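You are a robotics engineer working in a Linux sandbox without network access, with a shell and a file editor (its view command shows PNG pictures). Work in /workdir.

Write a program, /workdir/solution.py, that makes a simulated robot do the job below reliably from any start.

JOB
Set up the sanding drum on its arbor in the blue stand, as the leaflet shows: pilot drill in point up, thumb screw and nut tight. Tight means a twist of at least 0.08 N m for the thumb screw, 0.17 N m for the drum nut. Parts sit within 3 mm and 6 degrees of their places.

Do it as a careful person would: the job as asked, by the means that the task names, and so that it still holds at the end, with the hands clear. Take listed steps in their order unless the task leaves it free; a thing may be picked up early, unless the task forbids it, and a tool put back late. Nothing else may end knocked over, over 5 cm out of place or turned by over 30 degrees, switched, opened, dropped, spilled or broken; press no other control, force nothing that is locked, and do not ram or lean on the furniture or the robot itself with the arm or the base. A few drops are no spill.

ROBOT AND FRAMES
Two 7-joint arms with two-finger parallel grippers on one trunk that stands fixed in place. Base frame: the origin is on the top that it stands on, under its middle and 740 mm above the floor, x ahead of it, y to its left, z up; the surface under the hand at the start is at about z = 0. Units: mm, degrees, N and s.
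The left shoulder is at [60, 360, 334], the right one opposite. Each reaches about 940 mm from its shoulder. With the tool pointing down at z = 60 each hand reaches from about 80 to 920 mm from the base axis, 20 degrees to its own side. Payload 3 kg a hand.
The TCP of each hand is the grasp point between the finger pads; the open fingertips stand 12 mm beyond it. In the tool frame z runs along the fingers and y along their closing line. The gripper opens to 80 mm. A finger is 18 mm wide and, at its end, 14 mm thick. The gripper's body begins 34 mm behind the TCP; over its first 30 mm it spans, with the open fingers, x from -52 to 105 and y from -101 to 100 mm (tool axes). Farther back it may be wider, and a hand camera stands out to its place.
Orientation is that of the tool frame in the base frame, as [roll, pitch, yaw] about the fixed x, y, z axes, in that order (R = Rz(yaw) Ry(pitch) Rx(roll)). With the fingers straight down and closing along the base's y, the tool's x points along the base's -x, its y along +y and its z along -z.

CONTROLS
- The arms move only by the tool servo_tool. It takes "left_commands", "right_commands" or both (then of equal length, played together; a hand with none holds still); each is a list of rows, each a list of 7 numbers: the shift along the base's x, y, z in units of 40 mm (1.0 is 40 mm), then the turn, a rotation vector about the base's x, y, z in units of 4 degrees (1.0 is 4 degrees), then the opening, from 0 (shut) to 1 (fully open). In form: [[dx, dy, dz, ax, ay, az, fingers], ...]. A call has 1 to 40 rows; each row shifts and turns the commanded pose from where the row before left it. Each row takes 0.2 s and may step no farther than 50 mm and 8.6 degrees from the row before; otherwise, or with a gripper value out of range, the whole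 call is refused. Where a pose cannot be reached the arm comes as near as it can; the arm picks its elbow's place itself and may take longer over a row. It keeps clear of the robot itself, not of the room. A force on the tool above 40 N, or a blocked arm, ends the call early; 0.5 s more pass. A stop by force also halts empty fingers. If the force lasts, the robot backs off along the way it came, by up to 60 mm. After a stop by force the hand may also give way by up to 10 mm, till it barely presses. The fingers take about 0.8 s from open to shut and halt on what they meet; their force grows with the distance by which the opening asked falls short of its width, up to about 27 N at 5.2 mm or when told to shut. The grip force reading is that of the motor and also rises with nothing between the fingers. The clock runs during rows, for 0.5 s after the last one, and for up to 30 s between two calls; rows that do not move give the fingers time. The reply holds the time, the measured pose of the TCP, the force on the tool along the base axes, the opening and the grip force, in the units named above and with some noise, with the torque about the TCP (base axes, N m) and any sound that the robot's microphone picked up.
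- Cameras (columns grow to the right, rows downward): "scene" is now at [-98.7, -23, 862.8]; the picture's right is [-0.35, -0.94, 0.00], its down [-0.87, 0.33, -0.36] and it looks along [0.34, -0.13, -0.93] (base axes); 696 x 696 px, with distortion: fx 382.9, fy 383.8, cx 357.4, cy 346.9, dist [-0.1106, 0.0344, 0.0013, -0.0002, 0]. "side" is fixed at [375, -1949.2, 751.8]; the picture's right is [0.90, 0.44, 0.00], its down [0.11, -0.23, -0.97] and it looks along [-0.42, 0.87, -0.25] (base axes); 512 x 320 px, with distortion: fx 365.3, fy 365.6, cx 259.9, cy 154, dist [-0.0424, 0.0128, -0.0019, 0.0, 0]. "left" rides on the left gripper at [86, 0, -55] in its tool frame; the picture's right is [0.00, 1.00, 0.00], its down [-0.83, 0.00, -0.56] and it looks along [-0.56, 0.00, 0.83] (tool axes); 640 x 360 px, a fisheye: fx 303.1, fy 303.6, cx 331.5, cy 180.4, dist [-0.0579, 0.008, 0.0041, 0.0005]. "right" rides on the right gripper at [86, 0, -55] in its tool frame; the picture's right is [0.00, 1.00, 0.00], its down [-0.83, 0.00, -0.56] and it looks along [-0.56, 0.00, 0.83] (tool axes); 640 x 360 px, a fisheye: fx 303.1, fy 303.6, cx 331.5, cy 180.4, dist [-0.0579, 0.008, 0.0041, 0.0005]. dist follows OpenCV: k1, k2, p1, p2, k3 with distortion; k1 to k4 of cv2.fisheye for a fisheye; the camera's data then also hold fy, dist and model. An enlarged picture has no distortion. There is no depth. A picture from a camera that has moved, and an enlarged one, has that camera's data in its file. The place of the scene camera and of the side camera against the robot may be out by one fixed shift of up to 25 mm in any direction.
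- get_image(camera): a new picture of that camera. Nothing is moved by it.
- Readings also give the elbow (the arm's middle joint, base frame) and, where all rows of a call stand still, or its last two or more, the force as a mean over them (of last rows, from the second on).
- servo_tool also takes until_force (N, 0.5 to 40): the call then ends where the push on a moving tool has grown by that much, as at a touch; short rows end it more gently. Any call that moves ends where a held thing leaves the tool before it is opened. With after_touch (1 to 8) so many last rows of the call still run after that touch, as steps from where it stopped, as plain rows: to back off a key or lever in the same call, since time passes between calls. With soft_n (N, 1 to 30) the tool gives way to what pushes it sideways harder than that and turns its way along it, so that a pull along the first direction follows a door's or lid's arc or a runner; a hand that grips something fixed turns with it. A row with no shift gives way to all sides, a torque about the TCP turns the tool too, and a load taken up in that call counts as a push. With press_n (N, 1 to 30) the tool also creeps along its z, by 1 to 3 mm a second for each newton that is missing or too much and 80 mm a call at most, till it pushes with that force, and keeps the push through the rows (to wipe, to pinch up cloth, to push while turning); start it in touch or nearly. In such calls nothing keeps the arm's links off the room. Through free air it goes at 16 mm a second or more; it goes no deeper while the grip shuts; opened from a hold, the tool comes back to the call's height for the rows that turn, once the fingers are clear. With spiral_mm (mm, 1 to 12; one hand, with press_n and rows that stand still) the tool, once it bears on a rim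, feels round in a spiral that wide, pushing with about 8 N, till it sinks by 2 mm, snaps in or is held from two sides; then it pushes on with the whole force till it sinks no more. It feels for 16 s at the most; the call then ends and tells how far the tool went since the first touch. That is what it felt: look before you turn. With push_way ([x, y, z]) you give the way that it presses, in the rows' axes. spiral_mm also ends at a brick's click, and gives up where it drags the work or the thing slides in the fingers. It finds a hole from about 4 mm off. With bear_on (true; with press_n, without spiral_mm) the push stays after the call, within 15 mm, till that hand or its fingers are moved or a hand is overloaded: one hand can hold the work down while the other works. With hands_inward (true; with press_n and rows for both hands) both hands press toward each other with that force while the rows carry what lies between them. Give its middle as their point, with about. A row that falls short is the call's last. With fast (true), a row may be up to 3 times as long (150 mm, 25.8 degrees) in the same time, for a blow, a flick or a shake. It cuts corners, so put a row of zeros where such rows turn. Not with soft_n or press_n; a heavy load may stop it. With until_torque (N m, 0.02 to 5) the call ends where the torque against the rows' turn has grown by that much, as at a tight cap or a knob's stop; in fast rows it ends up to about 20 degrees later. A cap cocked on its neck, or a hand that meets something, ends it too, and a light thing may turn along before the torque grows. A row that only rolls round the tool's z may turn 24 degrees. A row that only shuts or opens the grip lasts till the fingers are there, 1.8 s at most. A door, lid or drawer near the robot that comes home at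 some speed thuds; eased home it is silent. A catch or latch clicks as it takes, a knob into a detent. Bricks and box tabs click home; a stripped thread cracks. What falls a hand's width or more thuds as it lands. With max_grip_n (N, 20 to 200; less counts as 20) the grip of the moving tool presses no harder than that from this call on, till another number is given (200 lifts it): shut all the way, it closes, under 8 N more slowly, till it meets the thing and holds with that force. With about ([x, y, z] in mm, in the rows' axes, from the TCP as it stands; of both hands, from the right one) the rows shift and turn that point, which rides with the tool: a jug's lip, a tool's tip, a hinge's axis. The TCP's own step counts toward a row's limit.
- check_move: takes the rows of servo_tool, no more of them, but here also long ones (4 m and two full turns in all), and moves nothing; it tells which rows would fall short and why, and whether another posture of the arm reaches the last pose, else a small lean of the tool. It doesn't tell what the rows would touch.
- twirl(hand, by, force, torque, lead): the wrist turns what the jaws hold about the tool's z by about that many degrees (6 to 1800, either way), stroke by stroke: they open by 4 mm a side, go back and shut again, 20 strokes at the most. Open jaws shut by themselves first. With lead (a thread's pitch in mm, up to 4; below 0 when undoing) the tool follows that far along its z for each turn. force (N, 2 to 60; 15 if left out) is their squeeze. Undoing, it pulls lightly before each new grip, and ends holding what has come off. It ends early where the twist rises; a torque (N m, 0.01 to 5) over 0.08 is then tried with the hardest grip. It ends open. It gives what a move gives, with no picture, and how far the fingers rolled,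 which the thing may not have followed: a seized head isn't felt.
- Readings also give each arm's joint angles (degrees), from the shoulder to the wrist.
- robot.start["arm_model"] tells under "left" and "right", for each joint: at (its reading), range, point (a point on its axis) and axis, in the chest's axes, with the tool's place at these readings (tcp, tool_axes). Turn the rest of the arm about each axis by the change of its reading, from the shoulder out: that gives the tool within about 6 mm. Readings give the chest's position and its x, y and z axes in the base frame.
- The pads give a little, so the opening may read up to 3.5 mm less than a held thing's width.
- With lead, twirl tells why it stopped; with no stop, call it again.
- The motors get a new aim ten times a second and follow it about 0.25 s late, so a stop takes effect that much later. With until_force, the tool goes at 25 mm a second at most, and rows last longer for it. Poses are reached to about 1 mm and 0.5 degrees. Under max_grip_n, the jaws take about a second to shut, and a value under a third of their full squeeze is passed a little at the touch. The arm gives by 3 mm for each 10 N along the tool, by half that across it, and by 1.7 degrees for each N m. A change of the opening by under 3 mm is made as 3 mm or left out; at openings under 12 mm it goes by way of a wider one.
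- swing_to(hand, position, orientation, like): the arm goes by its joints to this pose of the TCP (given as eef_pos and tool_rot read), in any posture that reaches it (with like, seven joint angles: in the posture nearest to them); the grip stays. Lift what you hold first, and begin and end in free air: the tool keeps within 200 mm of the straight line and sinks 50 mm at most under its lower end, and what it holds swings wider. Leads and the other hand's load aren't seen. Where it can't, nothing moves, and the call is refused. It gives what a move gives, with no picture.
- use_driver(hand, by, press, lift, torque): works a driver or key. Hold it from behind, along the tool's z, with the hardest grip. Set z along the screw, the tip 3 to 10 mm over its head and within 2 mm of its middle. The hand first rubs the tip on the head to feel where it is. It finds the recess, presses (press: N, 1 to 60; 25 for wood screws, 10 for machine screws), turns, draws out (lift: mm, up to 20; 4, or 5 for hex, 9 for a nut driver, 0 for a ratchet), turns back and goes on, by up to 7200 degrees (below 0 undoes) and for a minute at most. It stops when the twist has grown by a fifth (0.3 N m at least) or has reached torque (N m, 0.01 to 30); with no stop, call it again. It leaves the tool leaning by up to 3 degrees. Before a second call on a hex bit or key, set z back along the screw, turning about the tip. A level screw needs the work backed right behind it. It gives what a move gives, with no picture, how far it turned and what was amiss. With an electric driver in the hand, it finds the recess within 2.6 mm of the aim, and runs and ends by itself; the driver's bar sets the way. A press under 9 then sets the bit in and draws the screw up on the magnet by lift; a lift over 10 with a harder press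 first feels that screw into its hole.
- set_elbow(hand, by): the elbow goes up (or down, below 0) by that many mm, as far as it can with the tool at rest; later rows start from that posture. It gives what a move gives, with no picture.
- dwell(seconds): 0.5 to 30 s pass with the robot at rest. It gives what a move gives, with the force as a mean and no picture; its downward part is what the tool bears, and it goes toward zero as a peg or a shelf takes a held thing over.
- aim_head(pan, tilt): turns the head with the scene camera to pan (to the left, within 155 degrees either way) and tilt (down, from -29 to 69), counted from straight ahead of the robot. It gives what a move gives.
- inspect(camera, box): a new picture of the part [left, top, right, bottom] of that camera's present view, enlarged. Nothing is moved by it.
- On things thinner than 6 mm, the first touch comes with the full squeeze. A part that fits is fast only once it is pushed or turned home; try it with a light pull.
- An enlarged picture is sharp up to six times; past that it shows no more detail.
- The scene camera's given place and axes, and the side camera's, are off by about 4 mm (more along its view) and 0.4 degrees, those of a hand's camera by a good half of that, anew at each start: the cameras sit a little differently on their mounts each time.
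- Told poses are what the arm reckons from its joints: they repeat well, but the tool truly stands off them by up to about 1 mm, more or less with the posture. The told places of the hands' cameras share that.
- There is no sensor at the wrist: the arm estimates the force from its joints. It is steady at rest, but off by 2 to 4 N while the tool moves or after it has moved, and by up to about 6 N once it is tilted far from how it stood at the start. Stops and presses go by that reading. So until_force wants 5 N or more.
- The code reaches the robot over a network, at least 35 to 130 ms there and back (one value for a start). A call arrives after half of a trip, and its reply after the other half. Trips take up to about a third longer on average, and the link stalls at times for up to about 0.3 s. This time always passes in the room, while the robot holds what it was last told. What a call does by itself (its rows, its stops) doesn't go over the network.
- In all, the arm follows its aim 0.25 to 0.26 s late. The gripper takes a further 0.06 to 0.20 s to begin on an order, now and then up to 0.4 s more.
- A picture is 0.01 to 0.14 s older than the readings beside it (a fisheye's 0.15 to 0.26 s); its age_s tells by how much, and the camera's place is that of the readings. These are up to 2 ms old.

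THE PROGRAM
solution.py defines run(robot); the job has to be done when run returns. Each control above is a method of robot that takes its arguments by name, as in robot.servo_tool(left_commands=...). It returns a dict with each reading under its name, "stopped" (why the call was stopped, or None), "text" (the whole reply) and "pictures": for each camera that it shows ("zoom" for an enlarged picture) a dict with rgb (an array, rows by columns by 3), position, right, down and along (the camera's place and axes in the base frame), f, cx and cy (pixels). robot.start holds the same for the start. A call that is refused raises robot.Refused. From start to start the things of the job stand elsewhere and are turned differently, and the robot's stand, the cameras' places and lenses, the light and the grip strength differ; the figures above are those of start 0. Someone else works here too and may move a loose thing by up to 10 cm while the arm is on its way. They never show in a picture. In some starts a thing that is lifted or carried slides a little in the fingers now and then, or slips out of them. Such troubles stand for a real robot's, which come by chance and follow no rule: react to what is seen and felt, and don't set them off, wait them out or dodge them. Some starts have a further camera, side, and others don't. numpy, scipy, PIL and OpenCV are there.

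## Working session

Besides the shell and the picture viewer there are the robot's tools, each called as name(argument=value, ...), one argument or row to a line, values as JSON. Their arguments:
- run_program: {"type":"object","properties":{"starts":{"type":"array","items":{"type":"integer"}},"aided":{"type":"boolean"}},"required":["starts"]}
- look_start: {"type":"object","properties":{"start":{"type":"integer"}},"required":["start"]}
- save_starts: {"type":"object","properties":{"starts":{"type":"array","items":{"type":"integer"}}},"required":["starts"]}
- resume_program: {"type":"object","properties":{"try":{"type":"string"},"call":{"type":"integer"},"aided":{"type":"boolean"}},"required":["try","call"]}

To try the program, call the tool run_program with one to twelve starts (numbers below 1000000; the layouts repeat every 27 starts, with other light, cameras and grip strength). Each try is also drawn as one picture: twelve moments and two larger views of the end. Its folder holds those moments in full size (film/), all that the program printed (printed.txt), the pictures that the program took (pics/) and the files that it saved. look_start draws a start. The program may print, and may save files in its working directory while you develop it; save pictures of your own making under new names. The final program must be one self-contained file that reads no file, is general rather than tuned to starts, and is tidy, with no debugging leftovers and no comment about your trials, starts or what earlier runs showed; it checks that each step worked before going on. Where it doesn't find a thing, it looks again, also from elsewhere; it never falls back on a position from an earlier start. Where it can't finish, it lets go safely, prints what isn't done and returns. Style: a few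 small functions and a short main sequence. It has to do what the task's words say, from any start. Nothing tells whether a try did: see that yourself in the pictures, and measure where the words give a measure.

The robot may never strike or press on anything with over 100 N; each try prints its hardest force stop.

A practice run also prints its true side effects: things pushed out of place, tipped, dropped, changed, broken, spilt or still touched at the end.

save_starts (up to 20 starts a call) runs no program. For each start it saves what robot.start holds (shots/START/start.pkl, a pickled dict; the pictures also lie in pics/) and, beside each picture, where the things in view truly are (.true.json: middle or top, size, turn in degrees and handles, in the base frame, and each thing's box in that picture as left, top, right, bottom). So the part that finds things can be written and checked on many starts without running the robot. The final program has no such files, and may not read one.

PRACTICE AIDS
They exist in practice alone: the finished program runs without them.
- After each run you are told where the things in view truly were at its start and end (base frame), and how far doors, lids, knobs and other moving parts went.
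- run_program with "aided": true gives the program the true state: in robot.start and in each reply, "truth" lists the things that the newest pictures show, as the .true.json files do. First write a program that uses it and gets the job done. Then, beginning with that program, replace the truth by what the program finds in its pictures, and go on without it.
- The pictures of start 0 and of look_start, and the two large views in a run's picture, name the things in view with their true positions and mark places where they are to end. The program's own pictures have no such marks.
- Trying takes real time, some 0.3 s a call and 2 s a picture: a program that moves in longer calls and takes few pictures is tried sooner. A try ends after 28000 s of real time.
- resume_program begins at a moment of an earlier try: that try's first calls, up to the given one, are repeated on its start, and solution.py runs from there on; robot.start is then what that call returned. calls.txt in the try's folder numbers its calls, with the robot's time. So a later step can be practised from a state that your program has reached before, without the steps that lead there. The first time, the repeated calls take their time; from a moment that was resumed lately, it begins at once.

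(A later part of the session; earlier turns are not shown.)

```bash
cd /workdir && cat src/e_handling.py
```

```text
# ---------------------------------------------------------------- picking up and putting down

# For each shape: its width between the pads, and how far above its bottom the fingertips go.
HOLDS = {ARBOR: (16, 90), DRILL: (6, 79), SCREW: (18, 14.6), WIDE_WASHER: (46.8, 0.4), RING: (37.6, 2), SLEEVE: (43, 26),
         BRASS_WASHER: (34, 0.4), NUT: (23.8, 3), FINGERTIPS: (13, 0)}
PAD = np.mgrid[-9:10, 0:1, -6:13].reshape(3, -1).T
YAWS, LEANS = np.arange(0, 360, 10), (0, 10, -10, 20, -20, 25, 30, 35, 40, 45, 50)

# For things that have fallen: the hand's leans, the tilt at which the long ones lie, and how far up their axes they may be held.
TIPPING = -25, -20, -10, 0, 10, 20, 30, 40, 45
RESTING_TILT, GRIP_POINTS = {ARBOR: 82, DRILL: 90, SCREW: 66}, {ARBOR: (74, 95), DRILL: (60, 90, 20), SCREW: (23, 12)}


def opening_for(shape):
    return HOLDS[shape][0] + 11


def held_at(shape, yaw, lean):
    """The shape in the tool's frame, when the fingers come at it with that yaw and lean."""
    R = down(yaw, lean)
    pad = PAD @ R.T
    lift = HOLDS[shape][1] - pad[:, 2].min()
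    touching = pad[pad[:, 2] + lift < shape.height]
    return Thing(shape, np.zeros(3)).within(at_height(-touching.mean(0), lift), R)


def held_level(thing, yaw, lean):
    """A thing that lies aslant in the tool's frame, when the fingers stay level and reach down to its lower side."""
    drop = thing.shape.radius * abs(thing.R[:, 2] @ down(yaw)[:, 1])
    return thing.within(*tool_for(held_at(thing.shape, yaw, lean), Thing(thing.shape, thing.p - drop * Z)))


def held_across(thing, height, yaw, lean):
    """A fallen thing in the tool's frame, when the fingers come with that yaw and lean at the point so far up its axis."""
    R, point = down(yaw, lean), thing.at(height)
    pad = PAD @ R.T
    lift = max(max(1.05 * thing.lowest, 0) + 0.4 - pad[:, 2].min(), point[2] - pad[:, 2].mean())
    touching = pad[abs(pad[:, 2] + lift - point[2]) < 5]
    return thing.within(at_height(point - touching.mean(0), lift), R)


def tool_for(held, thing, height=0):
    """The tool's pose that has the held shape so high over the thing's place."""
    R = thing.R @ held.R.T
    return thing.p + height * thing.up - R @ held.p, R


def opening_over(thing, held):
    """The opening for going down on a thing, which may lie askew between the fingers if it has fallen."""
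    if not thing.fallen:
        return opening_for(thing.shape)
    p, R = tool_for(held, thing)
    x, y, _ = ((thing.skin() - p) @ R).T
    return 2 * abs(y[abs(x) < 13]).max() + 9


def hover(held, thing, gap):
    """The pose from which the fingers go down to the thing; close to the arm's base they come along their own line."""
    p, R = tool_for(held, thing)
    slant = np.interp(norm((p - SHOULDER)[:2]), (200, 260), (1, 0)) * (thing.shape not in IN_BLOCK and thing.p[2] < 20)
    depth = 2 * thing.shape.radius if thing.fallen else thing.shape.height - HOLDS[thing.shape][1]
    return p + (depth + gap) * unit((1 - slant) * thing.up - slant * R[:, 2]), R


def pick_risk(bench, thing, held, points):
    p, R = tool_for(held, thing)
    opening, above = opening_over(thing, held), hover(held, thing, 42)
    boxes, close = hand_boxes(opening), risk([(p, R), hover(held, thing, 20), above], points, opening)
    if headroom(p, R, boxes[:1]) < -0.2 or close == np.inf:
        return np.inf
    clutter = np.maximum(5 - gaps(bench.low, p, R, boxes), 0) @ [1, 0, 3, 3, 3]
    tried = sum(norm(rotvec(R @ other.T)) < 25 for other in bench.tried)
    return clutter + 6 * tried + max(close, safer_way(above, bench.overhead(*above), points, opening)[1])


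def lookout(held, goal, height):
    """A pose beside the goal from which the camera sees it steeply, past the held thing."""
    p, R = tool_for(held, goal, height)
    aside = max(86 * norm(R[:2, 0]) - 55 * R[2, 0] - 35, 28)
    return p - aside * np.cross(goal.R[:, 2], R[:, 1]) * goal.R[2, 2], R


def place_risks(bench, held, goal, stroke=0):
    """The risk of putting the held shape at the goal, for each way round; stroke is how far it must be free to turn."""
    points = bench.obstacles(without=bench.assembly() if goal.p[2] > 30 else ())
    risks = [risk([tool_for(held, goal.spun(yaw)), tool_for(held, goal.spun(yaw), 50), lookout(held, goal.spun(yaw), 95)], points,
                  opening_for(held.shape)) for yaw in YAWS]
    return maximum_filter(risks, stroke // 10 + 1, mode="wrap")


def plan_grip(bench, thing, goal=None, spin_costs=0, stroke=0):
    """The hold that is safest for both picking the thing up and putting it at the goal, if any, or None; and its cost."""
    best, points, others = (None, np.inf), bench.obstacles(without=[thing]), bench.imagine(without=[thing])
    for lean in LEANS:
        if abs(lean) / 4 < best[1]:
            places = place_risks(others, held_at(thing.shape, 0, lean), goal, stroke) if goal else np.zeros(len(YAWS))
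            for yaw, level in product(range(0, 360, 5), {False, 5 < thing.tilt < 45 and thing.shape.height < 15}):
                held = held_level(thing, yaw, lean) if level else held_at(thing.shape, yaw, lean)
                askew = (0, 3, 9, np.inf)[abs(yaw % 60 - 30) // 10] if thing.shape is NUT else 0
                cost = abs(lean) / 4 + askew + 10 * level + (np.roll(places, -yaw // 10) + spin_costs).min()
                if cost < best[1]:
                    cost += pick_risk(bench, thing, held, points) + norm(rotvec(tool_for(held, thing)[1] @ bench.hand.R.T)) / 360
                    best = min(best, (held, cost), key=lambda choice: choice[1])
    log('plan', thing.shape.name, best[1], best[0] and angle_between(best[0].R[:, 2], -Z))
    return best


def laying_lean(held):
    """The hand's lean for laying a thing down, a long one flat and a short one upright, and how many degrees then lack."""
    lean, tilt = bearing([-held.R[2, 2], held.R[0, 2]]), RESTING_TILT.get(held.shape, 0)
    wishes = wrap(lean + np.array([-tilt, tilt]), 360 if tilt else 180)
    leans = np.clip(wishes, TIPPING[0], TIPPING[-1])
    return min(zip(leans, abs(wishes - leans)), key=lambda choice: choice[1])


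def plan_rescue(bench, thing):
    """The hold on a fallen thing with which the hand can best stand it up again, or else take it into the open; or None."""
    shape, points, others = thing.shape, bench.obstacles(without=[thing]), bench.imagine(without=[thing])
    best, goal, skews = (None, np.inf), spots_for(bench, shape)[0], range(0, 91 if shape is SCREW else 51, 10)
    for skew, height, lean, side in product(skews, GRIP_POINTS.get(shape, [shape.height / 2]), TIPPING, (0, 180)):
        square = held_across(thing, height, bearing(thing.R[:, 2]) + side, lean)
        for sign in (1, -1):
            held = held_across(thing, height, bearing(thing.R[:, 2]) + side + sign * skew, lean)
            cost = laying_lean(held if thing.tilt > 150 else square)[1] + skew * (thing.tilt < 150) / 2
            cost += pick_risk(bench, thing, held, points) if cost < best[1] else 0
            if cost < best[1] and shape in RESTING_TILT:
                cost += 50 if skew and shape is SCREW else min(place_risks(others, square, goal).min(), 50)
            best = min(best, (held, cost), key=lambda choice: choice[1])
    log('rescue', shape.name, best[1], best[0] and bearing([-best[0].R[2, 2], best[0].R[0, 2]]), best[0] and best[0].R[1, 2], best[0] and best[0].p)
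    return best[0]


def examine(bench, thing):
    """Looks closely at a loose thing from two sides and corrects its pose."""
    views = bench.views(thing.at((0.5 if thing.fallen else 0.7) * thing.shape.height), 14 + thing.body.size)
    seen = refit(thing, views)
    log('examined', seen)
    if seen.match < (0.35 if thing.fallen or thing.shape is SCREW else 0.22) or not bench.is_likely(seen):
        bench.decoys.append(thing)
        raise Failed(f"the {thing.shape.name} is not where it was seen")
    if (flat := levelled(seen, 1.5, 3)) is not seen:
        seen = fit(flat, views, [0.5, 0.5, 0, 0, 0, 0.5 * seen.fallen])
    if seen.shape is DRILL and seen.fallen:
        seen = point_on_top(seen, views)
    thing.p, thing.R, thing.match = seen.p, seen.R, seen.match


def take_hold(bench, thing, held):
    """Goes over the thing, looks once more, and shuts the fingers on it."""
    hand, shape = bench.hand, thing.shape
    bench.tried.append(tool_for(held, thing)[1])
    hand.opening = opening_over(thing, held)
    bench.go(*hover(held, thing, 42))
    bench.follow(line((hand.p, hand.R), hover(held, thing, 20), 15))
    view = hand.look(thing.at(0.7 * shape.height), 12 + shape.size)
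    seen = fit(thing, [view], [1, 1, 0, 0, 0, 0], np.eye(3) if thing.fallen else thing.R)
    log('last look', seen, seen.match / (thing.match + 1e-3), seen.p - thing.p)
    if seen.match < 0.45 * thing.match and thing in bench.loose:
        raise Failed(f"the {shape.name} has moved")
    if norm(seen.p - thing.p) < 2:
        seen.p = (seen.p + thing.p) / 2
    hand.settle(*hover(held, seen, 6))
    to_touch = 2 * (seen.middle[2] < 3.1)
    for _ in range(2):
        short = hand.feel_to(*tool_for(held, seen, -to_touch)) - to_touch
        log('short', short)
        if short < 2:
            break
    else:
        raise Failed(f"something is in the fingers' way at the {shape.name}")
    if to_touch or short > 0.7:
        hand.move(hand.p + 0.7 * seen.up)
    hand.grip(0, 20 if shape in (RING, SLEEVE) else 200)
    hand.held, hand.seen = seen.within(hand.p, hand.R), None
    if is_square(hand):
        hand.held = squared(hand.held, Z @ hand.R * (50 < seen.tilt < 150 and seen.fallen))
    log('gripped', hand.width, hand.held.p)
    check_hold(hand)


def squared(held, vertical):
    """The held thing as flat pads leave it: midway between them, turned about that axis to lie along them, the nut by its flats."""
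    held = held.moved(np.zeros(3), turn(vertical, -wrap(bearing([np.cross(Y, vertical) @ held.R[:, 2], held.R[1, 2]]), 180)))
    held.p[1] = 0
    return held.spun(wrap(bearing(Y @ held.R), 60) * (held.shape is NUT))


def pick(bench, thing, held):
    hand = bench.hand
    take_hold(bench, thing, held)
    bench.loose.remove(thing)
    origin = hand.held.moved(hand.p, hand.R)
    if thing.shape in IN_BLOCK and not thing.fallen:
        bench.homes[thing.shape] = origin.p
    bench.follow(line((hand.p, hand.R), hover(held, origin, 30), 12))
    check_grip(hand)


def is_square(hand):
    """Whether the fingers lie flat on what they hold; the nut or a fallen knob may be caught by its corners."""
    return hand.width < HOLDS[hand.held.shape][0] + 1.2


def check_grip(hand):
    shape = hand.held.shape
    if hand.opening or not -5 < hand.width - HOLDS[shape][0] < {NUT: 4.5, SCREW: 9}.get(shape, 1.2):
        hand.held = None
        raise Failed(f"the {shape.name} is not between the fingers")


def check_hold(hand):
    """Looks how the thing sits between the fingers, and takes in any clear change since the last look; it may have slid down."""
    check_grip(hand)
    shape, middle = hand.held.shape, 0.5 * hand.held.shape.height
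    squeezed = np.diag([1, min((hand.width + 1.2) / HOLDS[shape][0], 1), 1])
    before = hand.seen or hand.held.moved(np.zeros(3), squeezed)
    view = hand.look(hand.held.moved(hand.p, hand.R).at(middle), 12 + shape.size)
    tilt, axes = 0.5 if shape.height > 50 else 2, hand.R if shape is SCREW else down(bearing(hand.R[:, 1]) - 90)
    near, far = (fit(before.moved(hand.p, hand.R), [view], [doubt if shape is SCREW else 0.6, 0.3, 1.5 * doubt, 0.3, tilt * doubt, 0], axes)
                 for doubt in (0.6, 2.5))
    seen = (far if far.match > max(near.match + 0.06, 0.3) else near).within(hand.p, hand.R)
    shift, angle = seen.at(middle) - before.at(middle), angle_between(seen.R[:, 2], before.R[:, 2])
    change = max(norm(np.cross(shift, unit(before.at(middle) - hand.eye))) / 0.8, angle / (0.7 + tilt))
    if seen.match < 0.15:
        return
    if change > (1 if hand.seen else 2) and shape is not DRILL:
        hand.held = Thing(shape, hand.held.p + seen.p - before.p, seen.R @ np.linalg.inv(before.R) @ hand.held.R, seen.match)
    if change > 1 or not hand.seen:
        hand.seen = seen
    log('in hand', hand.held.moved(hand.p, hand.R), 'change', change, shift, angle, near.match, far.match, 'w', hand.width, hand)


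def gap_to(hand, goal):
    """How far the held thing still is from its goal, along the goal's axis."""
    return (hand.held.moved(hand.p, hand.R).p - goal.p) @ goal.R[:, 2]


def slide_in(hand, goal, height=0, slack=2, twists=()):
    """Brings the held thing down to that height over its goal; where it catches, tries the twists and then a spiral."""
    axis = goal.R[:, 2]
    press = dict(rest=4, press_n=7, push_way=(-axis).tolist())
    hand.feel_to(*tool_for(hand.held, goal, height))
    log('slid', gap_to(hand, goal) - height)
    for angle in (*twists, None):
        caught = gap_to(hand, goal)
        if caught < height + slack:
            break
        if angle:
            hand.move(*tool_for(hand.held, goal.spun(angle), caught), **press)
        else:
            hand.play([], spiral_mm=3, **press)
        if height + slack < gap_to(hand, goal) < caught - 1.5:
            hand.feel_to(hand.p + (height - gap_to(hand, goal)) * axis)
        log('twisted', angle, gap_to(hand, goal) - height)
    check_grip(hand)
    return gap_to(hand, goal) < height + slack


def let_go(bench):
    """Opens the fingers and draws them back."""
    hand = bench.hand
    held, thing = hand.held, hand.held.moved(hand.p, hand.R)
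    hand.grip(max(opening_for(held.shape), hand.width + 8))
    hand.held = None
    bench.follow(line((hand.p, hand.R), hover(held, thing, 45), 15))


def free_spots(bench):
    """The clearest places on the bench within easy reach, out of the way of the hand that turns the thumb screw; the best first."""
    cells = BENCH[::12, ::12].reshape(-1, 2)
    x, y = (cells - bench.stand.p[:2]).T
    aside = ((abs(x) > 140) | (y > 0) | (y < -240)) & (np.hypot(x, y) > 190) & (np.hypot(x, y) < 400)
    cells = cells[aside & (abs(norm(cells - SHOULDER[:2]) - 440) < 120) & (cells[:, 0] > 150)]
    points = np.concatenate([bench.low, bench.obstacles()])
    near, tall = (cKDTree(some[:, :2]).query(cells)[0] for some in (points, points[points[:, 2] > 50]))
    room, spots = np.minimum(near, 0.4 * tall), []
    enough = 0.6 * room.max()
    while room.max() >= enough:
        spots.append(at_height(cells[room.argmax()], 0))
        room[norm(cells - spots[-1][:2]) < 70] = -1
    return spots


def spots_for(bench, shape):
    """Just over the places where a part can be put down."""
    return [Thing(shape, 4 * Z + spot) for spot in ([bench.homes[shape]] if shape in IN_BLOCK else free_spots(bench))]


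def lay_down(bench):
    """Lays the held thing on a free spot, turned so that it is easy to pick up and stand up again."""
    hand, shape, points = bench.hand, bench.hand.held.shape, bench.obstacles()
    best, boxes, lean = (np.inf,), hand_boxes(opening_for(shape)), laying_lean(hand.held)[0]
    for share, (rank, spot), yaw in product((1, 0.7, 0), enumerate(free_spots(bench)), YAWS):
        cost, R = rank + 40 * (1 - share), down(yaw, share * lean)
        thing = hand.held.moved(np.zeros(3), R)
        p = spot - at_height(thing.middle, min(thing.lowest, headroom(0 * Z, R, boxes[:1]) - 1))
        thing = lying(shape, spot, bearing(thing.R[:, 2]), RESTING_TILT.get(shape, 0))
        if cost < best[0]:
            cost += risk([(p, R), (p + 45 * Z, R)], points, opening_for(shape)) + 3 * max(5 - gaps(bench.low, p, R, boxes).min(), 0)
        if cost < best[0] and thing.fallen:
            again = held_across(thing, GRIP_POINTS[shape][0], bearing(thing.R[:, 2]) + 180, TIPPING[0])
            cost += min(pick_risk(bench, thing, again, points), 20)
        best = min(best, (cost, p, R, thing), key=lambda choice: choice[0])
    if best[0] == np.inf:
        raise Failed(f"there is no room to lay the {shape.name} down")
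    _, p, R, thing = best
    bench.go(p + 45 * Z, R)
    hand.move(p + 15 * Z, R, step=15)
    hand.feel_to(p, R)
    check_grip(hand)
    let_go(bench)
    bench.loose.append(thing)
    log('laid down', thing, best[0])


def put_down(bench):
    """Stands the held thing on a free spot, or back in the block; where that does not work, lays it down."""
    hand, in_block = bench.hand, bench.hand.held.shape in IN_BLOCK
    spots = spots_for(bench, hand.held.shape)
    risks = np.array([place_risks(bench, hand.held, spot) + 0.1 * (YAWS > 0) + rank / 2 for rank, spot in enumerate(spots)])
    if risks.min() < np.inf and is_square(hand):
        rank, yaw = np.unravel_index(risks.argmin(), risks.shape)
        goal = spots[rank].spun(YAWS[yaw])
        bench.go(*tool_for(hand.held, goal, 45))
        check_hold(hand)
        hand.settle(*tool_for(hand.held, goal, BLOCK_TOP + 6 - goal.p[2] if in_block else 11))
        if slide_in(hand, goal, -7, 10 if in_block else 20):
            let_go(bench)
            bench.loose.append(goal.moved(-4 * Z))
            log('put down', goal)
            return
        hand.move(*tool_for(hand.held, goal, 45), step=15)
    lay_down(bench)


def set_aside(bench, thing):
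    examine(bench, thing)
    held = plan_rescue(bench, thing) if thing.fallen else plan_grip(bench, thing)[0]
    if not held:
        raise Failed(f"the {thing.shape.name} cannot be gripped")
    pick(bench, thing, held)
    put_down(bench)


def is_threaded(bench):
    """Whether the held thing is round the drill or the spindle, so that lifting it might pull the arbor out of the stand."""
    thing = bench.hand.held.moved(bench.hand.p, bench.hand.R)
    return bool(bench.mounted) and thing.shape not in IN_BLOCK and norm((thing.p - bench.stand.p)[:2]) < 8 and thing.p[2] < 195


def back_off(bench):
    """After a mishap: draws the hand back, and puts down what comes with it."""
    hand = bench.hand
    for _ in range(3):
        with suppress(Failed):
            if hand.held:
                check_grip(hand)
                if is_threaded(bench) or bench.placed and hand.feel_to(hand.p + 60 * (hand.R @ hand.held.R)[:, 2]) > 55:
                    return let_go(bench)
                bench.placed = None
                return put_down(bench)
    hand.grip(max(hand.width + 10, 30))
    hand.held = None
    hand.feel_to(hand.p + 40 * unit(Z * -hand.R[2, 2] - 0.3 * hand.R[:, 2]))
```

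```bash
cd /workdir && cat src/f_steps.py
```

```text
# ---------------------------------------------------------------- the job

# The leaflet's steps: each part, and its height over the arbor's lower end.
STEPS = [(ARBOR, 0), (DRILL, 34), (SCREW, 42), (WIDE_WASHER, 58.5), (RING, 61.5), (RING, 73.5), (RING, 85.5), (SLEEVE, 61.5),
         (BRASS_WASHER, 97.5), (NUT, 100.5)]
ARBOR_SEAT, HOLE_HEIGHT, DRILL_POINT = 55, 42, 144
STACKED = WIDE_WASHER, RING, SLEEVE, BRASS_WASHER
STROKE, SCREW_TWIST = {SCREW: 40, NUT: 80}, 0.08


def side_hole(arbor, yaw=0):
    return Thing(SIDE_HOLE, arbor.at(HOLE_HEIGHT), arbor.R @ turn(Z, yaw) @ turn(Y, 90))


def hole_contrast(hole, view):
    """How much brighter the lower half of the ring round the hole is than both the hole and the hub."""
    if not view.shows(hole.at(13), 60) or abs(wrap(bearing(hole.R[:, 2]) - bearing(view.origin - hole.p))) > 52:
        return np.nan
    angle = np.radians(np.arange(-100, 101, 5))
    arcs = [np.c_[r * np.cos(a), r * np.sin(a), np.sqrt(out ** 2 - (r * np.sin(a)) ** 2)]
            for r, a, out in ((4.1, angle, 13.6), (1.2, angle, 13), (7, 0.7 * angle, 13))]
    points = np.array(arcs)[:, None] + np.outer([-0.7, 0.2, 1.1], X)[:, None]
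    u, v = np.moveaxis(view.pixels(hole.p + points @ hole.R.T).round().astype(int), -1, 0)
    ring, core, hub = colours(view.rgb[v, u])[..., 0]
    return np.minimum(ring - [core, hub], 0.45).mean(-1).min(0).max()


def turn_to_hole(bench, arbor, side=None):
    """Looks round the arbor for its side hole and turns its x axis there, or else to the side least seen; tells which."""
    views, contrast = [], np.zeros(180)
    while len(views) < 5 and contrast.max() < 0.2:
        views.append(bench.view(arbor.at(HOLE_HEIGHT), 28, views, apart=75, slope=35, side=None if views else side))
        seen = fit(arbor, views[-1:], [0.7, 0.7, 0, 0, 0, 0])
        contrast = np.fmax(contrast, [hole_contrast(side_hole(seen, yaw), views[-1]) for yaw in range(0, 360, 2)])
        log('hole', contrast.max(), wrap(2 * contrast.argmax() + bearing(arbor.R[:, 0])), seen)
    sights = np.array([arbor.R @ turn(Z, yaw) @ (X + Z / 2) for yaw in range(0, 360, 2)])
    unseen = np.min([angle_between(sights, view.origin - arbor.at(HOLE_HEIGHT)) for view in views], 0)
    clear = contrast.max() >= 0.2
    arbor.R = arbor.spun(2 * gaussian_filter1d(contrast ** 3 if clear else contrast + unseen / 200, 4, mode="wrap").argmax()).R
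    return clear


def goal_of(bench, shape, seat):
    """Where a part belongs, what holds it there, and how far along its axis it is clear of that."""
    if shape is ARBOR:
        return Thing(ARBOR, bench.stand.at(ARBOR_SEAT), bench.stand.R), bench.stand, 36
    spindle = Thing(SPINDLE, at_height(bench.mounted[0].p, ARBOR_SEAT), bench.stand.R)
    if shape is SCREW:
        return Thing(SCREW, side_hole(spindle).at(3), side_hole(spindle).R), side_hole(spindle), 18
    return Thing(shape, spindle.at(seat)), spindle, 110 if shape is DRILL else DRILL_POINT + 4 - seat


def deepest(held, goal, holder):
    """How far over its goal the fingers have to leave a part, so that they stay clear of the stand and the drill's point."""
    if held.shape in (ARBOR, DRILL, SCREW):
        return 2.5 if held.shape is SCREW else -1.5
    upright = -held.R[2, 2]
    return max(holder.at(DRILL_POINT)[2] - (33 - 3 * np.sqrt(max(1 - upright ** 2, 0)) + held.p[2]) / upright - goal.p[2], 0)


def spin_costs(shape):
    """The arbor goes in six ways; one that is not the right one has to be made up for later."""
    return np.where(YAWS % 60, np.inf, 8 * abs(wrap(YAWS)) / 60) if shape is ARBOR else 0


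def plan(bench, thing, goal):
    """The best hold for taking the thing to its goal, and its cost."""
    return plan_grip(bench, thing, goal, spin_costs(thing.shape), STROKE.get(thing.shape, 0))


def clear_the_stand(bench):
    """Finds the parts, and sets aside those that would be hard to get at with the arbor and the drill in the stand."""
    bench.survey()
    for thing in [thing for thing in bench.loose if thing.shape not in (ARBOR, *IN_BLOCK)]:
        now, later = (bench.imagine(without=[other for other in bench.loose if other is not thing]) for _ in range(2))
        later.mounted = [Thing(DRUM, bench.stand.at(ARBOR_SEAT))]
        cost = plan(later, thing, Thing(thing.shape, bench.stand.at(160)))[1]
        if cost > 13 and cost > 5 + plan_grip(now, thing)[1] and thing in bench.loose:
            uncover(bench, thing)
            for other in neighbours(bench, thing)[:3]:
                if not plan_grip(bench, thing)[0]:
                    set_aside(bench, other)
            set_aside(bench, thing)


def neighbours(bench, thing, *others):
    """The parts that could be moved out of the way of these things, the nearest first."""
    parts = [part for part in bench.loose if part is not thing and part.shape not in IN_BLOCK]
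    return sorted(parts, key=lambda part: min(norm(part.p - one.p) for one in (thing, *others)))


def covers(bench, thing):
    """The parts that lie on a thing."""
    return [other for other in bench.loose if (other.p[2], other.shape.height) > (thing.p[2], thing.shape.height)
            and not thing.fallen and norm((other.p - thing.p)[:2]) < other.shape.radius + thing.shape.radius - 4]


def uncover(bench, thing):
    for cover in covers(bench, thing):
        set_aside(bench, cover)
    return thing


def choose(bench, goal):
    """The loose part for the goal that lies freest; if there is none, it may be under another, or at the goal already."""
    if bench.all(goal.shape):
        return uncover(bench, min(bench.all(goal.shape), key=lambda one: len(covers(bench, one)) - one.match))
    for thing in [thing for thing in bench.loose if thing.shape.height < 5 < thing.p[2] and goal.shape.height < 15]:
        set_aside(bench, thing)
    bench.decoys, bench.placed = [], goal
    raise Failed(f"no {goal.shape.name} was found")


def make_room(bench, thing, goal):
    """Sets aside the part that keeps the hand from the thing or its goal, or else the thing itself, for a better hold."""
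    others = neighbours(bench, thing, goal)
    for other in others:
        if plan(bench.imagine(without=[other]), thing, goal)[0]:
            return set_aside(bench, other)
    set_aside(bench, max(others, key=lambda one: one.shape.height) if thing.shape in IN_BLOCK else thing)


def fetch(bench, goal):
    """Picks up the part that belongs at the goal, and returns the goal turned to suit the hand."""
    for _ in range(5):
        thing = choose(bench, goal)
        if thing.fallen:
            set_aside(bench, thing)
            continue
        if thing.p[2] < 40:
            examine(bench, thing)
            if goal.shape is ARBOR:
                bench.hole_seen = turn_to_hole(bench, thing)
        held, _ = plan(bench, thing, goal)
        if held:
            pick(bench, thing, held)
            risks = place_risks(bench, bench.hand.held, goal, STROKE.get(goal.shape, 0)) + spin_costs(goal.shape)
            log('place risks', risks.min(), YAWS[risks.argmin()], (risks < 99).sum())
            if risks.min() < 99 and is_square(bench.hand) and abs(bench.hand.held.R[1, 2]) < 0.08:
                return goal.spun(YAWS[risks.argmin()])
            put_down(bench)
        else:
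            make_room(bench, thing, goal)
    raise Failed(f"there is no room to take the {goal.shape.name} to its place")


def aim(bench, goal, holder, height):
    """Lines the held thing up so high over its goal, going by a last look at it and at the holder; returns the true goal."""
    hand = bench.hand
    bench.go(*lookout(hand.held, goal, height + 8))
    check_hold(hand)
    seen = fit(holder, [hand.look(holder.at(holder.shape.height), 12 + holder.shape.radius)], [1.2, 1.2, 0, 0, 0, 0], holder.R)
    log('holder', seen, seen.p - holder.p)
    if seen.match > 0.18:
        goal = goal.moved(seen.p - holder.p)
    hand.move(*tool_for(hand.held, goal, height + 8), rest=0)
    hand.settle(*tool_for(hand.held, goal, height))
    return goal


def put_in(bench, place, holder, clear):
    """Fetches a part and slides it to its place, with a new aim if it catches early; returns the goal as the hand sees it."""
    hand, shape, goal = bench.hand, place.shape, fetch(bench, place)
    twists = [sign * angle for angle in range(5, 31, 5) for sign in (1, -1) if shape is ARBOR]
    for _ in range(3):
        aimed = aim(bench, goal, holder, clear)
        bench.placed = goal
        if shape in (*STACKED, NUT):
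            mouth = tool_for(hand.held, aimed, (shape.height if shape is SLEEVE else holder.at(SPINDLE.height)[2] - goal.p[2]) + 2)
            if hand.feel_to(*mouth) < 2:
                hand.settle(*mouth)
        if slide_in(hand, aimed, deepest(hand.held, aimed, holder), {ARBOR: 8, DRILL: 40, SCREW: 4, NUT: 9}.get(shape, 6), twists):
            return aimed
        if is_threaded(bench):
            break
        hand.feel_to(hand.p + (clear - gap_to(hand, aimed)) * aimed.R[:, 2])
        bench.placed = None
    raise Failed(f"the {shape.name} does not go into its place")


def press_down(bench, holder):
    """Pushes a part that has caught on the spindle down with both fingertips."""
    hand, goal = bench.hand, Thing(FINGERTIPS, holder.at(90))
    costs = np.array([place_risks(bench, held_at(FINGERTIPS, 0, lean), goal) + abs(lean) / 4 for lean in LEANS])
    lean, yaw = np.unravel_index(costs.argmin(), costs.shape)
    tips, goal = held_at(FINGERTIPS, 0, LEANS[lean]), goal.spun(YAWS[yaw])
    hand.opening = opening_for(FINGERTIPS)
    bench.go(*tool_for(tips, goal, 75))
    hand.settle(*tool_for(tips, goal, 60))
    for force in (8, 20):
        hand.feel_to(*tool_for(tips, goal, deepest(tips, goal, holder)), force=force)
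        log('pressed', hand.p)
    hand.move(*tool_for(tips, goal, 75), step=15)


def take_again(bench, goal, holder):
    """Takes hold of a part that is on its way into place, and pushes it on; returns the goal turned to suit the hand."""
    caught = bench.placed
    height = max((caught.p - goal.p) @ goal.R[:, 2], deepest(held_at(goal.shape, 0, 0), goal, holder))
    thing = Thing(goal.shape, goal.at(height), goal.R @ turn(Z, bearing(caught.R[:, 0] @ goal.R)), caught.match)
    held, _ = plan_grip(bench.imagine(without=bench.assembly()), thing, thing, np.where(YAWS, np.inf, 0), STROKE.get(goal.shape, 0))
    if not held:
        raise Failed(f"the {goal.shape.name} cannot be gripped again")
    take_hold(bench, thing, held)
    goal = Thing(goal.shape, goal.p, (bench.hand.R @ bench.hand.held.R))
    slide_in(bench.hand, goal, deepest(bench.hand.held, goal, holder), 9)
    return goal


def screw_home(bench, goal, lowest):
    """Turns the held thing clockwise, stroke by stroke and pushing lightly, until it is tight.

    The knob then slips between the pads, and half of its twist is still there to be read when the wrist has come to rest.
    The nut's corners force the pads apart, which takes twice the twist that it needs."""
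    hand, shape, height = bench.hand, goal.shape, gap_to(bench.hand, goal)
    free = place_risks(bench, hand.held, goal) < 9
    back, forth = (10 * sign * max(np.argmin([*np.roll(free, -(sign < 0))[::sign][:10], False]) - 1, 3) for sign in (1, -1))

    def arc(first, last, height):
        angles = np.linspace(first, last, int(abs(last - first) / 7.5) + 2)
        return [tool_for(hand.held, goal.spun(angle), height) for angle in angles]
    bench.follow(arc(0, back, height))
    start, turned, twists = back, 0, []
    for stroke in range(70):
        end = forth + 10 * (stroke % 4 if shape is NUT else 0)
        poses = arc(start, end, height)
        hand.play([0], rest=0, max_grip_n=40 if shape is NUT else 200)
        square = is_square(hand)
        stopped = hand.play([*arc(start, end, height - 1.5)[:-1], poses[-1]], start=poses[0], rest=0)
        loaded, forced = hand.torque, square and not is_square(hand)
        log('width', square, hand.width)
        hand.grip(opening_for(shape) - 3)
        if stopped:
            hand.settle(*poses[0])
            continue
        turned, twists = turned + start - end, [*twists, (loaded - hand.torque) @ goal.R[:, 2]]
        log('stroke', stroke, start, end, 'twist', twists[-1], forced, hand.held.moved(hand.p, hand.R).p - goal.p)
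        if forced if shape is NUT else turned > 1800 and 2 * np.mean(twists[-8:]) > SCREW_TWIST:
            return True
        start = end + max((back - end) // 60, 1) * 60 - 20 * (stroke % 3) * (not square) if shape is NUT else back
        height = max(height - 0.5, lowest)
        bench.follow(arc(end, start, height), start=poses[-1], rest=0)
    raise Failed(f"the {shape.name} does not get tight")


def look_for(bench, goal, clear):
    """Looks from two sides for the part at its goal or on its way there; None if it is not there."""
    shape, axis, goal = goal.shape, goal.R[:, 2], goal.spun(bearing(bench.placed.R[:, 0] @ goal.R))
    if shape is DRILL:
        thing, heights = Thing(DRILL_END, goal.p), np.zeros(1)
    else:
        thing, heights = goal, np.arange(-14 if shape is RING else -4, clear, 0.5)
    middle = thing.at(min(heights.mean(), 15) + thing.shape.outside[:, 1].mean())
    views = bench.views(middle, 18 + thing.shape.size, slope=35)
    tries = []
    for one in [thing.spun(angle) for angle in (range(0, 60, 10) if shape is NUT else [0])]:
        rating = sum(agreement(one, view, 0.4, 1)[0](np.pad(np.outer(heights, axis), [(0, 0), (0, 3)])) for view in views)
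        tries.append((rating.max(), one.moved(heights[rating.argmax()] * axis)))
    seen = fit(max(tries, key=lambda one: one[0])[1], views, [0.7, 0.7, 0.7 * (shape is not DRILL), 0.7, 0.7, 3 * (shape is NUT)], goal.R)
    log('confirm', seen, (seen.p - goal.p) @ goal.R)
    if seen.match > {DRILL: 0.13, RING: 0.18}.get(shape, 0.35) and (seen.p - goal.p) @ axis > -4:
        return seen


def faces_right(bench, arbor):
    """Whether the seated arbor's side hole faces the hand that is to turn the thumb screw; else its x axis tells where it may be."""
    def sixths():
        return round(bearing(arbor.R[:, 0] @ bench.stand.R) / 60)
    turned = sixths()
    if turned == 0:
        clear = turn_to_hole(bench, arbor, bench.stand.R[:, 0])
        turned = sixths() if clear else 0 if bench.hole_seen else sixths() or 2
        bench.hole_seen |= clear
    arbor.R = bench.stand.R @ turn(Z, 60 * turned)
    return turned == 0


def is_home(thing, place, holder):
    """Whether a part is in its place, or so far down the spindle that the next ones will push it there."""
    sunk = thing.shape in STACKED and thing.at(thing.shape.height)[2] < holder.at(102)[2]
    return sunk or (thing.p - place.p) @ place.R[:, 2] < (2 if thing.shape is SCREW else 3)


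def check_place(bench, place, holder, clear):
    """The part as it is seen at or near its place, or None; one that may hang on the spindle is pushed down first."""
    seen = look_for(bench, place, clear)
    if place.shape in STACKED and not (seen and is_home(seen, place, holder)) or place.shape is NUT and not seen:
        press_down(bench, holder)
        seen = look_for(bench, place, clear)
    return seen


def mount(bench, shape, seat):
    """One step of the leaflet, checked by looking, and tried anew after each mishap."""
    place, holder, clear = goal_of(bench, shape, seat)
    bench.tried, lost, tight = [], False, False
    for _ in range(14):
        try:
            if bench.placed:
                bench.placed = check_place(bench, place, holder, clear)
                lost = not bench.placed
            if bench.placed and is_home(bench.placed, place, holder) and (tight or shape not in STROKE):
                if shape is not ARBOR or faces_right(bench, bench.placed):
                    bench.mounted, bench.placed = [*bench.mounted, bench.placed], None
                    return
                bench.loose, bench.placed = [*bench.loose, bench.placed], None
            if lost:
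                bench.survey()
                lost = False
            if not (bench.placed and shape in STACKED):
                goal = take_again(bench, place, holder) if bench.placed else put_in(bench, place, holder, clear)
                tight = shape in STROKE and screw_home(bench, goal, deepest(bench.hand.held, goal, holder))
                let_go(bench)
        except Failed as failure:
            print("Trying again:", failure)
            back_off(bench)
            lost = not bench.placed
    raise Failed(f"the {shape.name} could not be mounted")


def centre_arbor(bench):
    """Tightening the nut leaves the arbor at one end of its play in the socket; a grip on the thumb screw turns it back."""
    hand, held, goal = bench.hand, held_at(SCREW, 0, 0), goal_of(bench, SCREW, 0)[0]
    take_hold(bench, goal, held)
    hand.settle(*tool_for(held, goal))
    let_go(bench)
    seen = fit(goal, [hand.look(goal.at(19), 24)], [0, 1, 0.3, 0, 0, 0], goal.R)
    log('centred', seen, (seen.p - goal.p) @ goal.R)
    if abs((seen.p - goal.p) @ goal.R[:, 1]) > 1.2:
        raise Failed("the arbor stands askew in its socket")


def insist(step, bench):
    """Does a step, and tries it anew after a mishap."""
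    for tries_left in range(7, -1, -1):
        try:
            return step(bench)
        except Failed as failure:
            if not tries_left:
                raise
            print("Trying again:", failure)
            back_off(bench)


def park_left(robot):
    """Takes the left hand out of the right one's way."""
    p, R = pose_in(robot.start, "left")
    robot.servo_tool(left_commands=rows_through([(p, R), *line((p, R), (np.array([400.0, 330, 400]), R))], FULL_OPENING))
    swing(robot, "left", np.array([130.0, 800, 400]), down(80), [-80, -10, 0, 125, 0, 65, 0])


def run(robot):
    park_left(robot)
    bench = Bench(Hand(robot))
    try:
        bench.hand.move(np.array([400, bench.hand.p[1], 380]))
        insist(clear_the_stand, bench)
        for shape, seat in STEPS:
            mount(bench, shape, seat)
        insist(centre_arbor, bench)
        print("The sanding drum is set up.")
    except (Failed, robot.Refused) as failure:
        back_off(bench)
        print(f"Stopped: {failure}. Not done:", ", ".join(shape.name for shape in PARTS[len(bench.mounted):]) or "centring the arbor")
    with suppress(Failed, robot.Refused):
        bench.go(*bench.overhead(np.array([400, -450, 0]), down(0)))
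```

```bash
cd /workdir && ls runs/056_start48 runs/056_start48/film | head -40; cat runs/056_start48/printed.txt; ls runs/056_start48/pics | tr '\n' ' ' | tail -c 1800; cat mont.py
```

```text
runs/056_start48:
calls.txt
film
film.png
pics
printed.txt
solution.py

runs/056_start48/film:
00_0s.png
01_40s.png
02_133s.png
03_204s.png
04_364s.png
05_542s.png
06_825s.png
07_1130s.png
08_1467s.png
09_1718s.png
10_2012s.png
11_2323s.png
Trying again: the drum nut has moved
Trying again: the brass washer is not between the fingers
Trying again: stopped in row 6 (right hand): the held thing left the tool; the commanded pose is now the measured one
Trying again: stopped (right hand): the held thing left the tool; the commanded pose is now the measured one
Trying again: the brass washer is not between the fingers
Trying again: the brass washer is not where it was seen
Trying again: no brass washer was found
Trying again: the brass washer is not where it was seen
Trying again: no brass washer was found
Trying again: no brass washer was found
Trying again: no brass washer was found
Trying again: no brass washer was found
Trying again: the brass washer is not where it was seen
Trying again: the brass washer is not where it was seen
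Trying again: no brass washer was found
Trying again: no brass washer was found
Trying again: the brass washer is not where it was seen
Stopped: the brass washer could not be mounted. Not done: brass washer, drum nut
json 857_zoom.png 858_zoom.json 858_zoom.png 860_zoom.json 860_zoom.png 861_zoom.json 861_zoom.png 863_zoom.json 863_zoom.png 864_zoom.json 864_zoom.png 866_zoom.json 866_zoom.png 867_zoom.json 867_zoom.png 869_zoom.json 869_zoom.png 870_zoom.json 870_zoom.png 872_zoom.json 872_zoom.png 874_zoom.json 874_zoom.png 877_zoom.json 877_zoom.png 879_zoom.json 879_zoom.png 883_zoom.json 883_zoom.png 884_zoom.json 884_zoom.png 886_zoom.json 886_zoom.png 887_zoom.json 887_zoom.png 889_zoom.json 889_zoom.png 890_zoom.json 890_zoom.png 892_zoom.json 892_zoom.png 893_zoom.json 893_zoom.png 895_zoom.json 895_zoom.png 896_zoom.json 896_zoom.png 898_zoom.json 898_zoom.png 899_zoom.json 899_zoom.png 903_zoom.json 903_zoom.png 905_zoom.json 905_zoom.png 915_zoom.json 915_zoom.png 917_zoom.json 917_zoom.png 920_zoom.json 920_zoom.png 921_zoom.json 921_zoom.png 923_zoom.json 923_zoom.png 924_zoom.json 924_zoom.png 926_zoom.json 926_zoom.png 927_zoom.json 927_zoom.png 929_zoom.json 929_zoom.png 930_zoom.json 930_zoom.png 932_zoom.json 932_zoom.png 933_zoom.json 933_zoom.png 935_zoom.json 935_zoom.png 936_zoom.json 936_zoom.png 940_zoom.json 940_zoom.png 942_zoom.json 942_zoom.png 952_zoom.json 952_zoom.png 954_zoom.json 954_zoom.png 956_zoom.json 956_zoom.png 957_zoom.json 957_zoom.png 959_zoom.json 959_zoom.png 960_zoom.json 960_zoom.png 962_zoom.json 962_zoom.png 963_zoom.json 963_zoom.png 965_zoom.json 965_zoom.png 966_zoom.json 966_zoom.png 968_zoom.json 968_zoom.png 969_zoom.json 969_zoom.png 971_zoom.json 971_zoom.png 972_zoom.json 972_zoom.png 977_zoom.json 977_zoom.png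 979_zoom.json 979_zoom.png 989_zoom.json 989_zoom.png 991_zoom.json 991_zoom.png 993_zoom.json 993_zoom.png 994_zoom.json 994_zoom.png 996_zoom.json 996_zoom.png 997_zoom.json 997_zoom.png 999_zoom.json 999_zoom.png import sys,cv2,numpy as np
def mont(files,out,cols=3,w=None,labels=None):
    ims=[cv2.imread(f) if isinstance(f,str) else f for f in files]
    if w: ims=[cv2.resize(i,(w,int(i.shape[0]*w/i.shape[1])),interpolation=cv2.INTER_AREA) for i in ims]
    H=max(i.shape[0] for i in ims);W=max(i.shape[1] for i in ims)
    rows=(len(ims)+cols-1)//cols
    M=np.zeros((rows*H,cols*W,3),np.uint8)
    for k,i in enumerate(ims):
        i=i.copy()
        l=labels[k] if labels else (files[k].split('/')[-1] if isinstance(files[k],str) else str(k))
        cv2.putText(i,l,(3,14),cv2.FONT_HERSHEY_SIMPLEX,0.45,(0,255,255),1)
        M[k//cols*H:k//cols*H+i.shape[0],k%cols*W:k%cols*W+i.shape[1]]=i
    cv2.imwrite(out,M)
if __name__=='__main__':
    mont(sys.argv[4:],sys.argv[1],int(sys.argv[2]),int(sys.argv[3]) or None)
```

```bash
cd /workdir && P=runs/056_start48/pics; ls $P | grep png | sed 's/_zoom.png//' | sort -n | awk '$1>640 && $1<880' | tr '\n' ' '; sed -n '700,880p' runs/056_start48/calls.txt | cut -c1-110 | awk 'NR%1==0' | head -5
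```

```text
656 658 660 662 667 675 680 681 699 701 705 707 711 716 723 724 726 727 729 730 732 733 735 736 738 739 743 745 748 757 762 763 775 777 787 789 792 793 795 796 798 799 801 802 804 805 807 808 810 812 816 817 819 820 822 823 825 826 828 829 831 832 839 841 850 852 854 855 857 858 860 861 863 864 866 867 869 870 872 874 877 879 700 1460.1 s inspect
701 1461.5 s servo_tool
702 1462.7 s servo_tool
703 1463.9 s servo_tool
704 1465.1 s servo_tool
```

```bash
cd /workdir && P=runs/056_start48/pics; python3 mont.py v/a.png 6 260 $(for n in 699 701 705 707 711 716 743 745 748 757 762 763 775 777 787 789 810 812 839 841 850 852 872 874; do echo $P/${n}_zoom.png; done)
```

```text
(no output)
```

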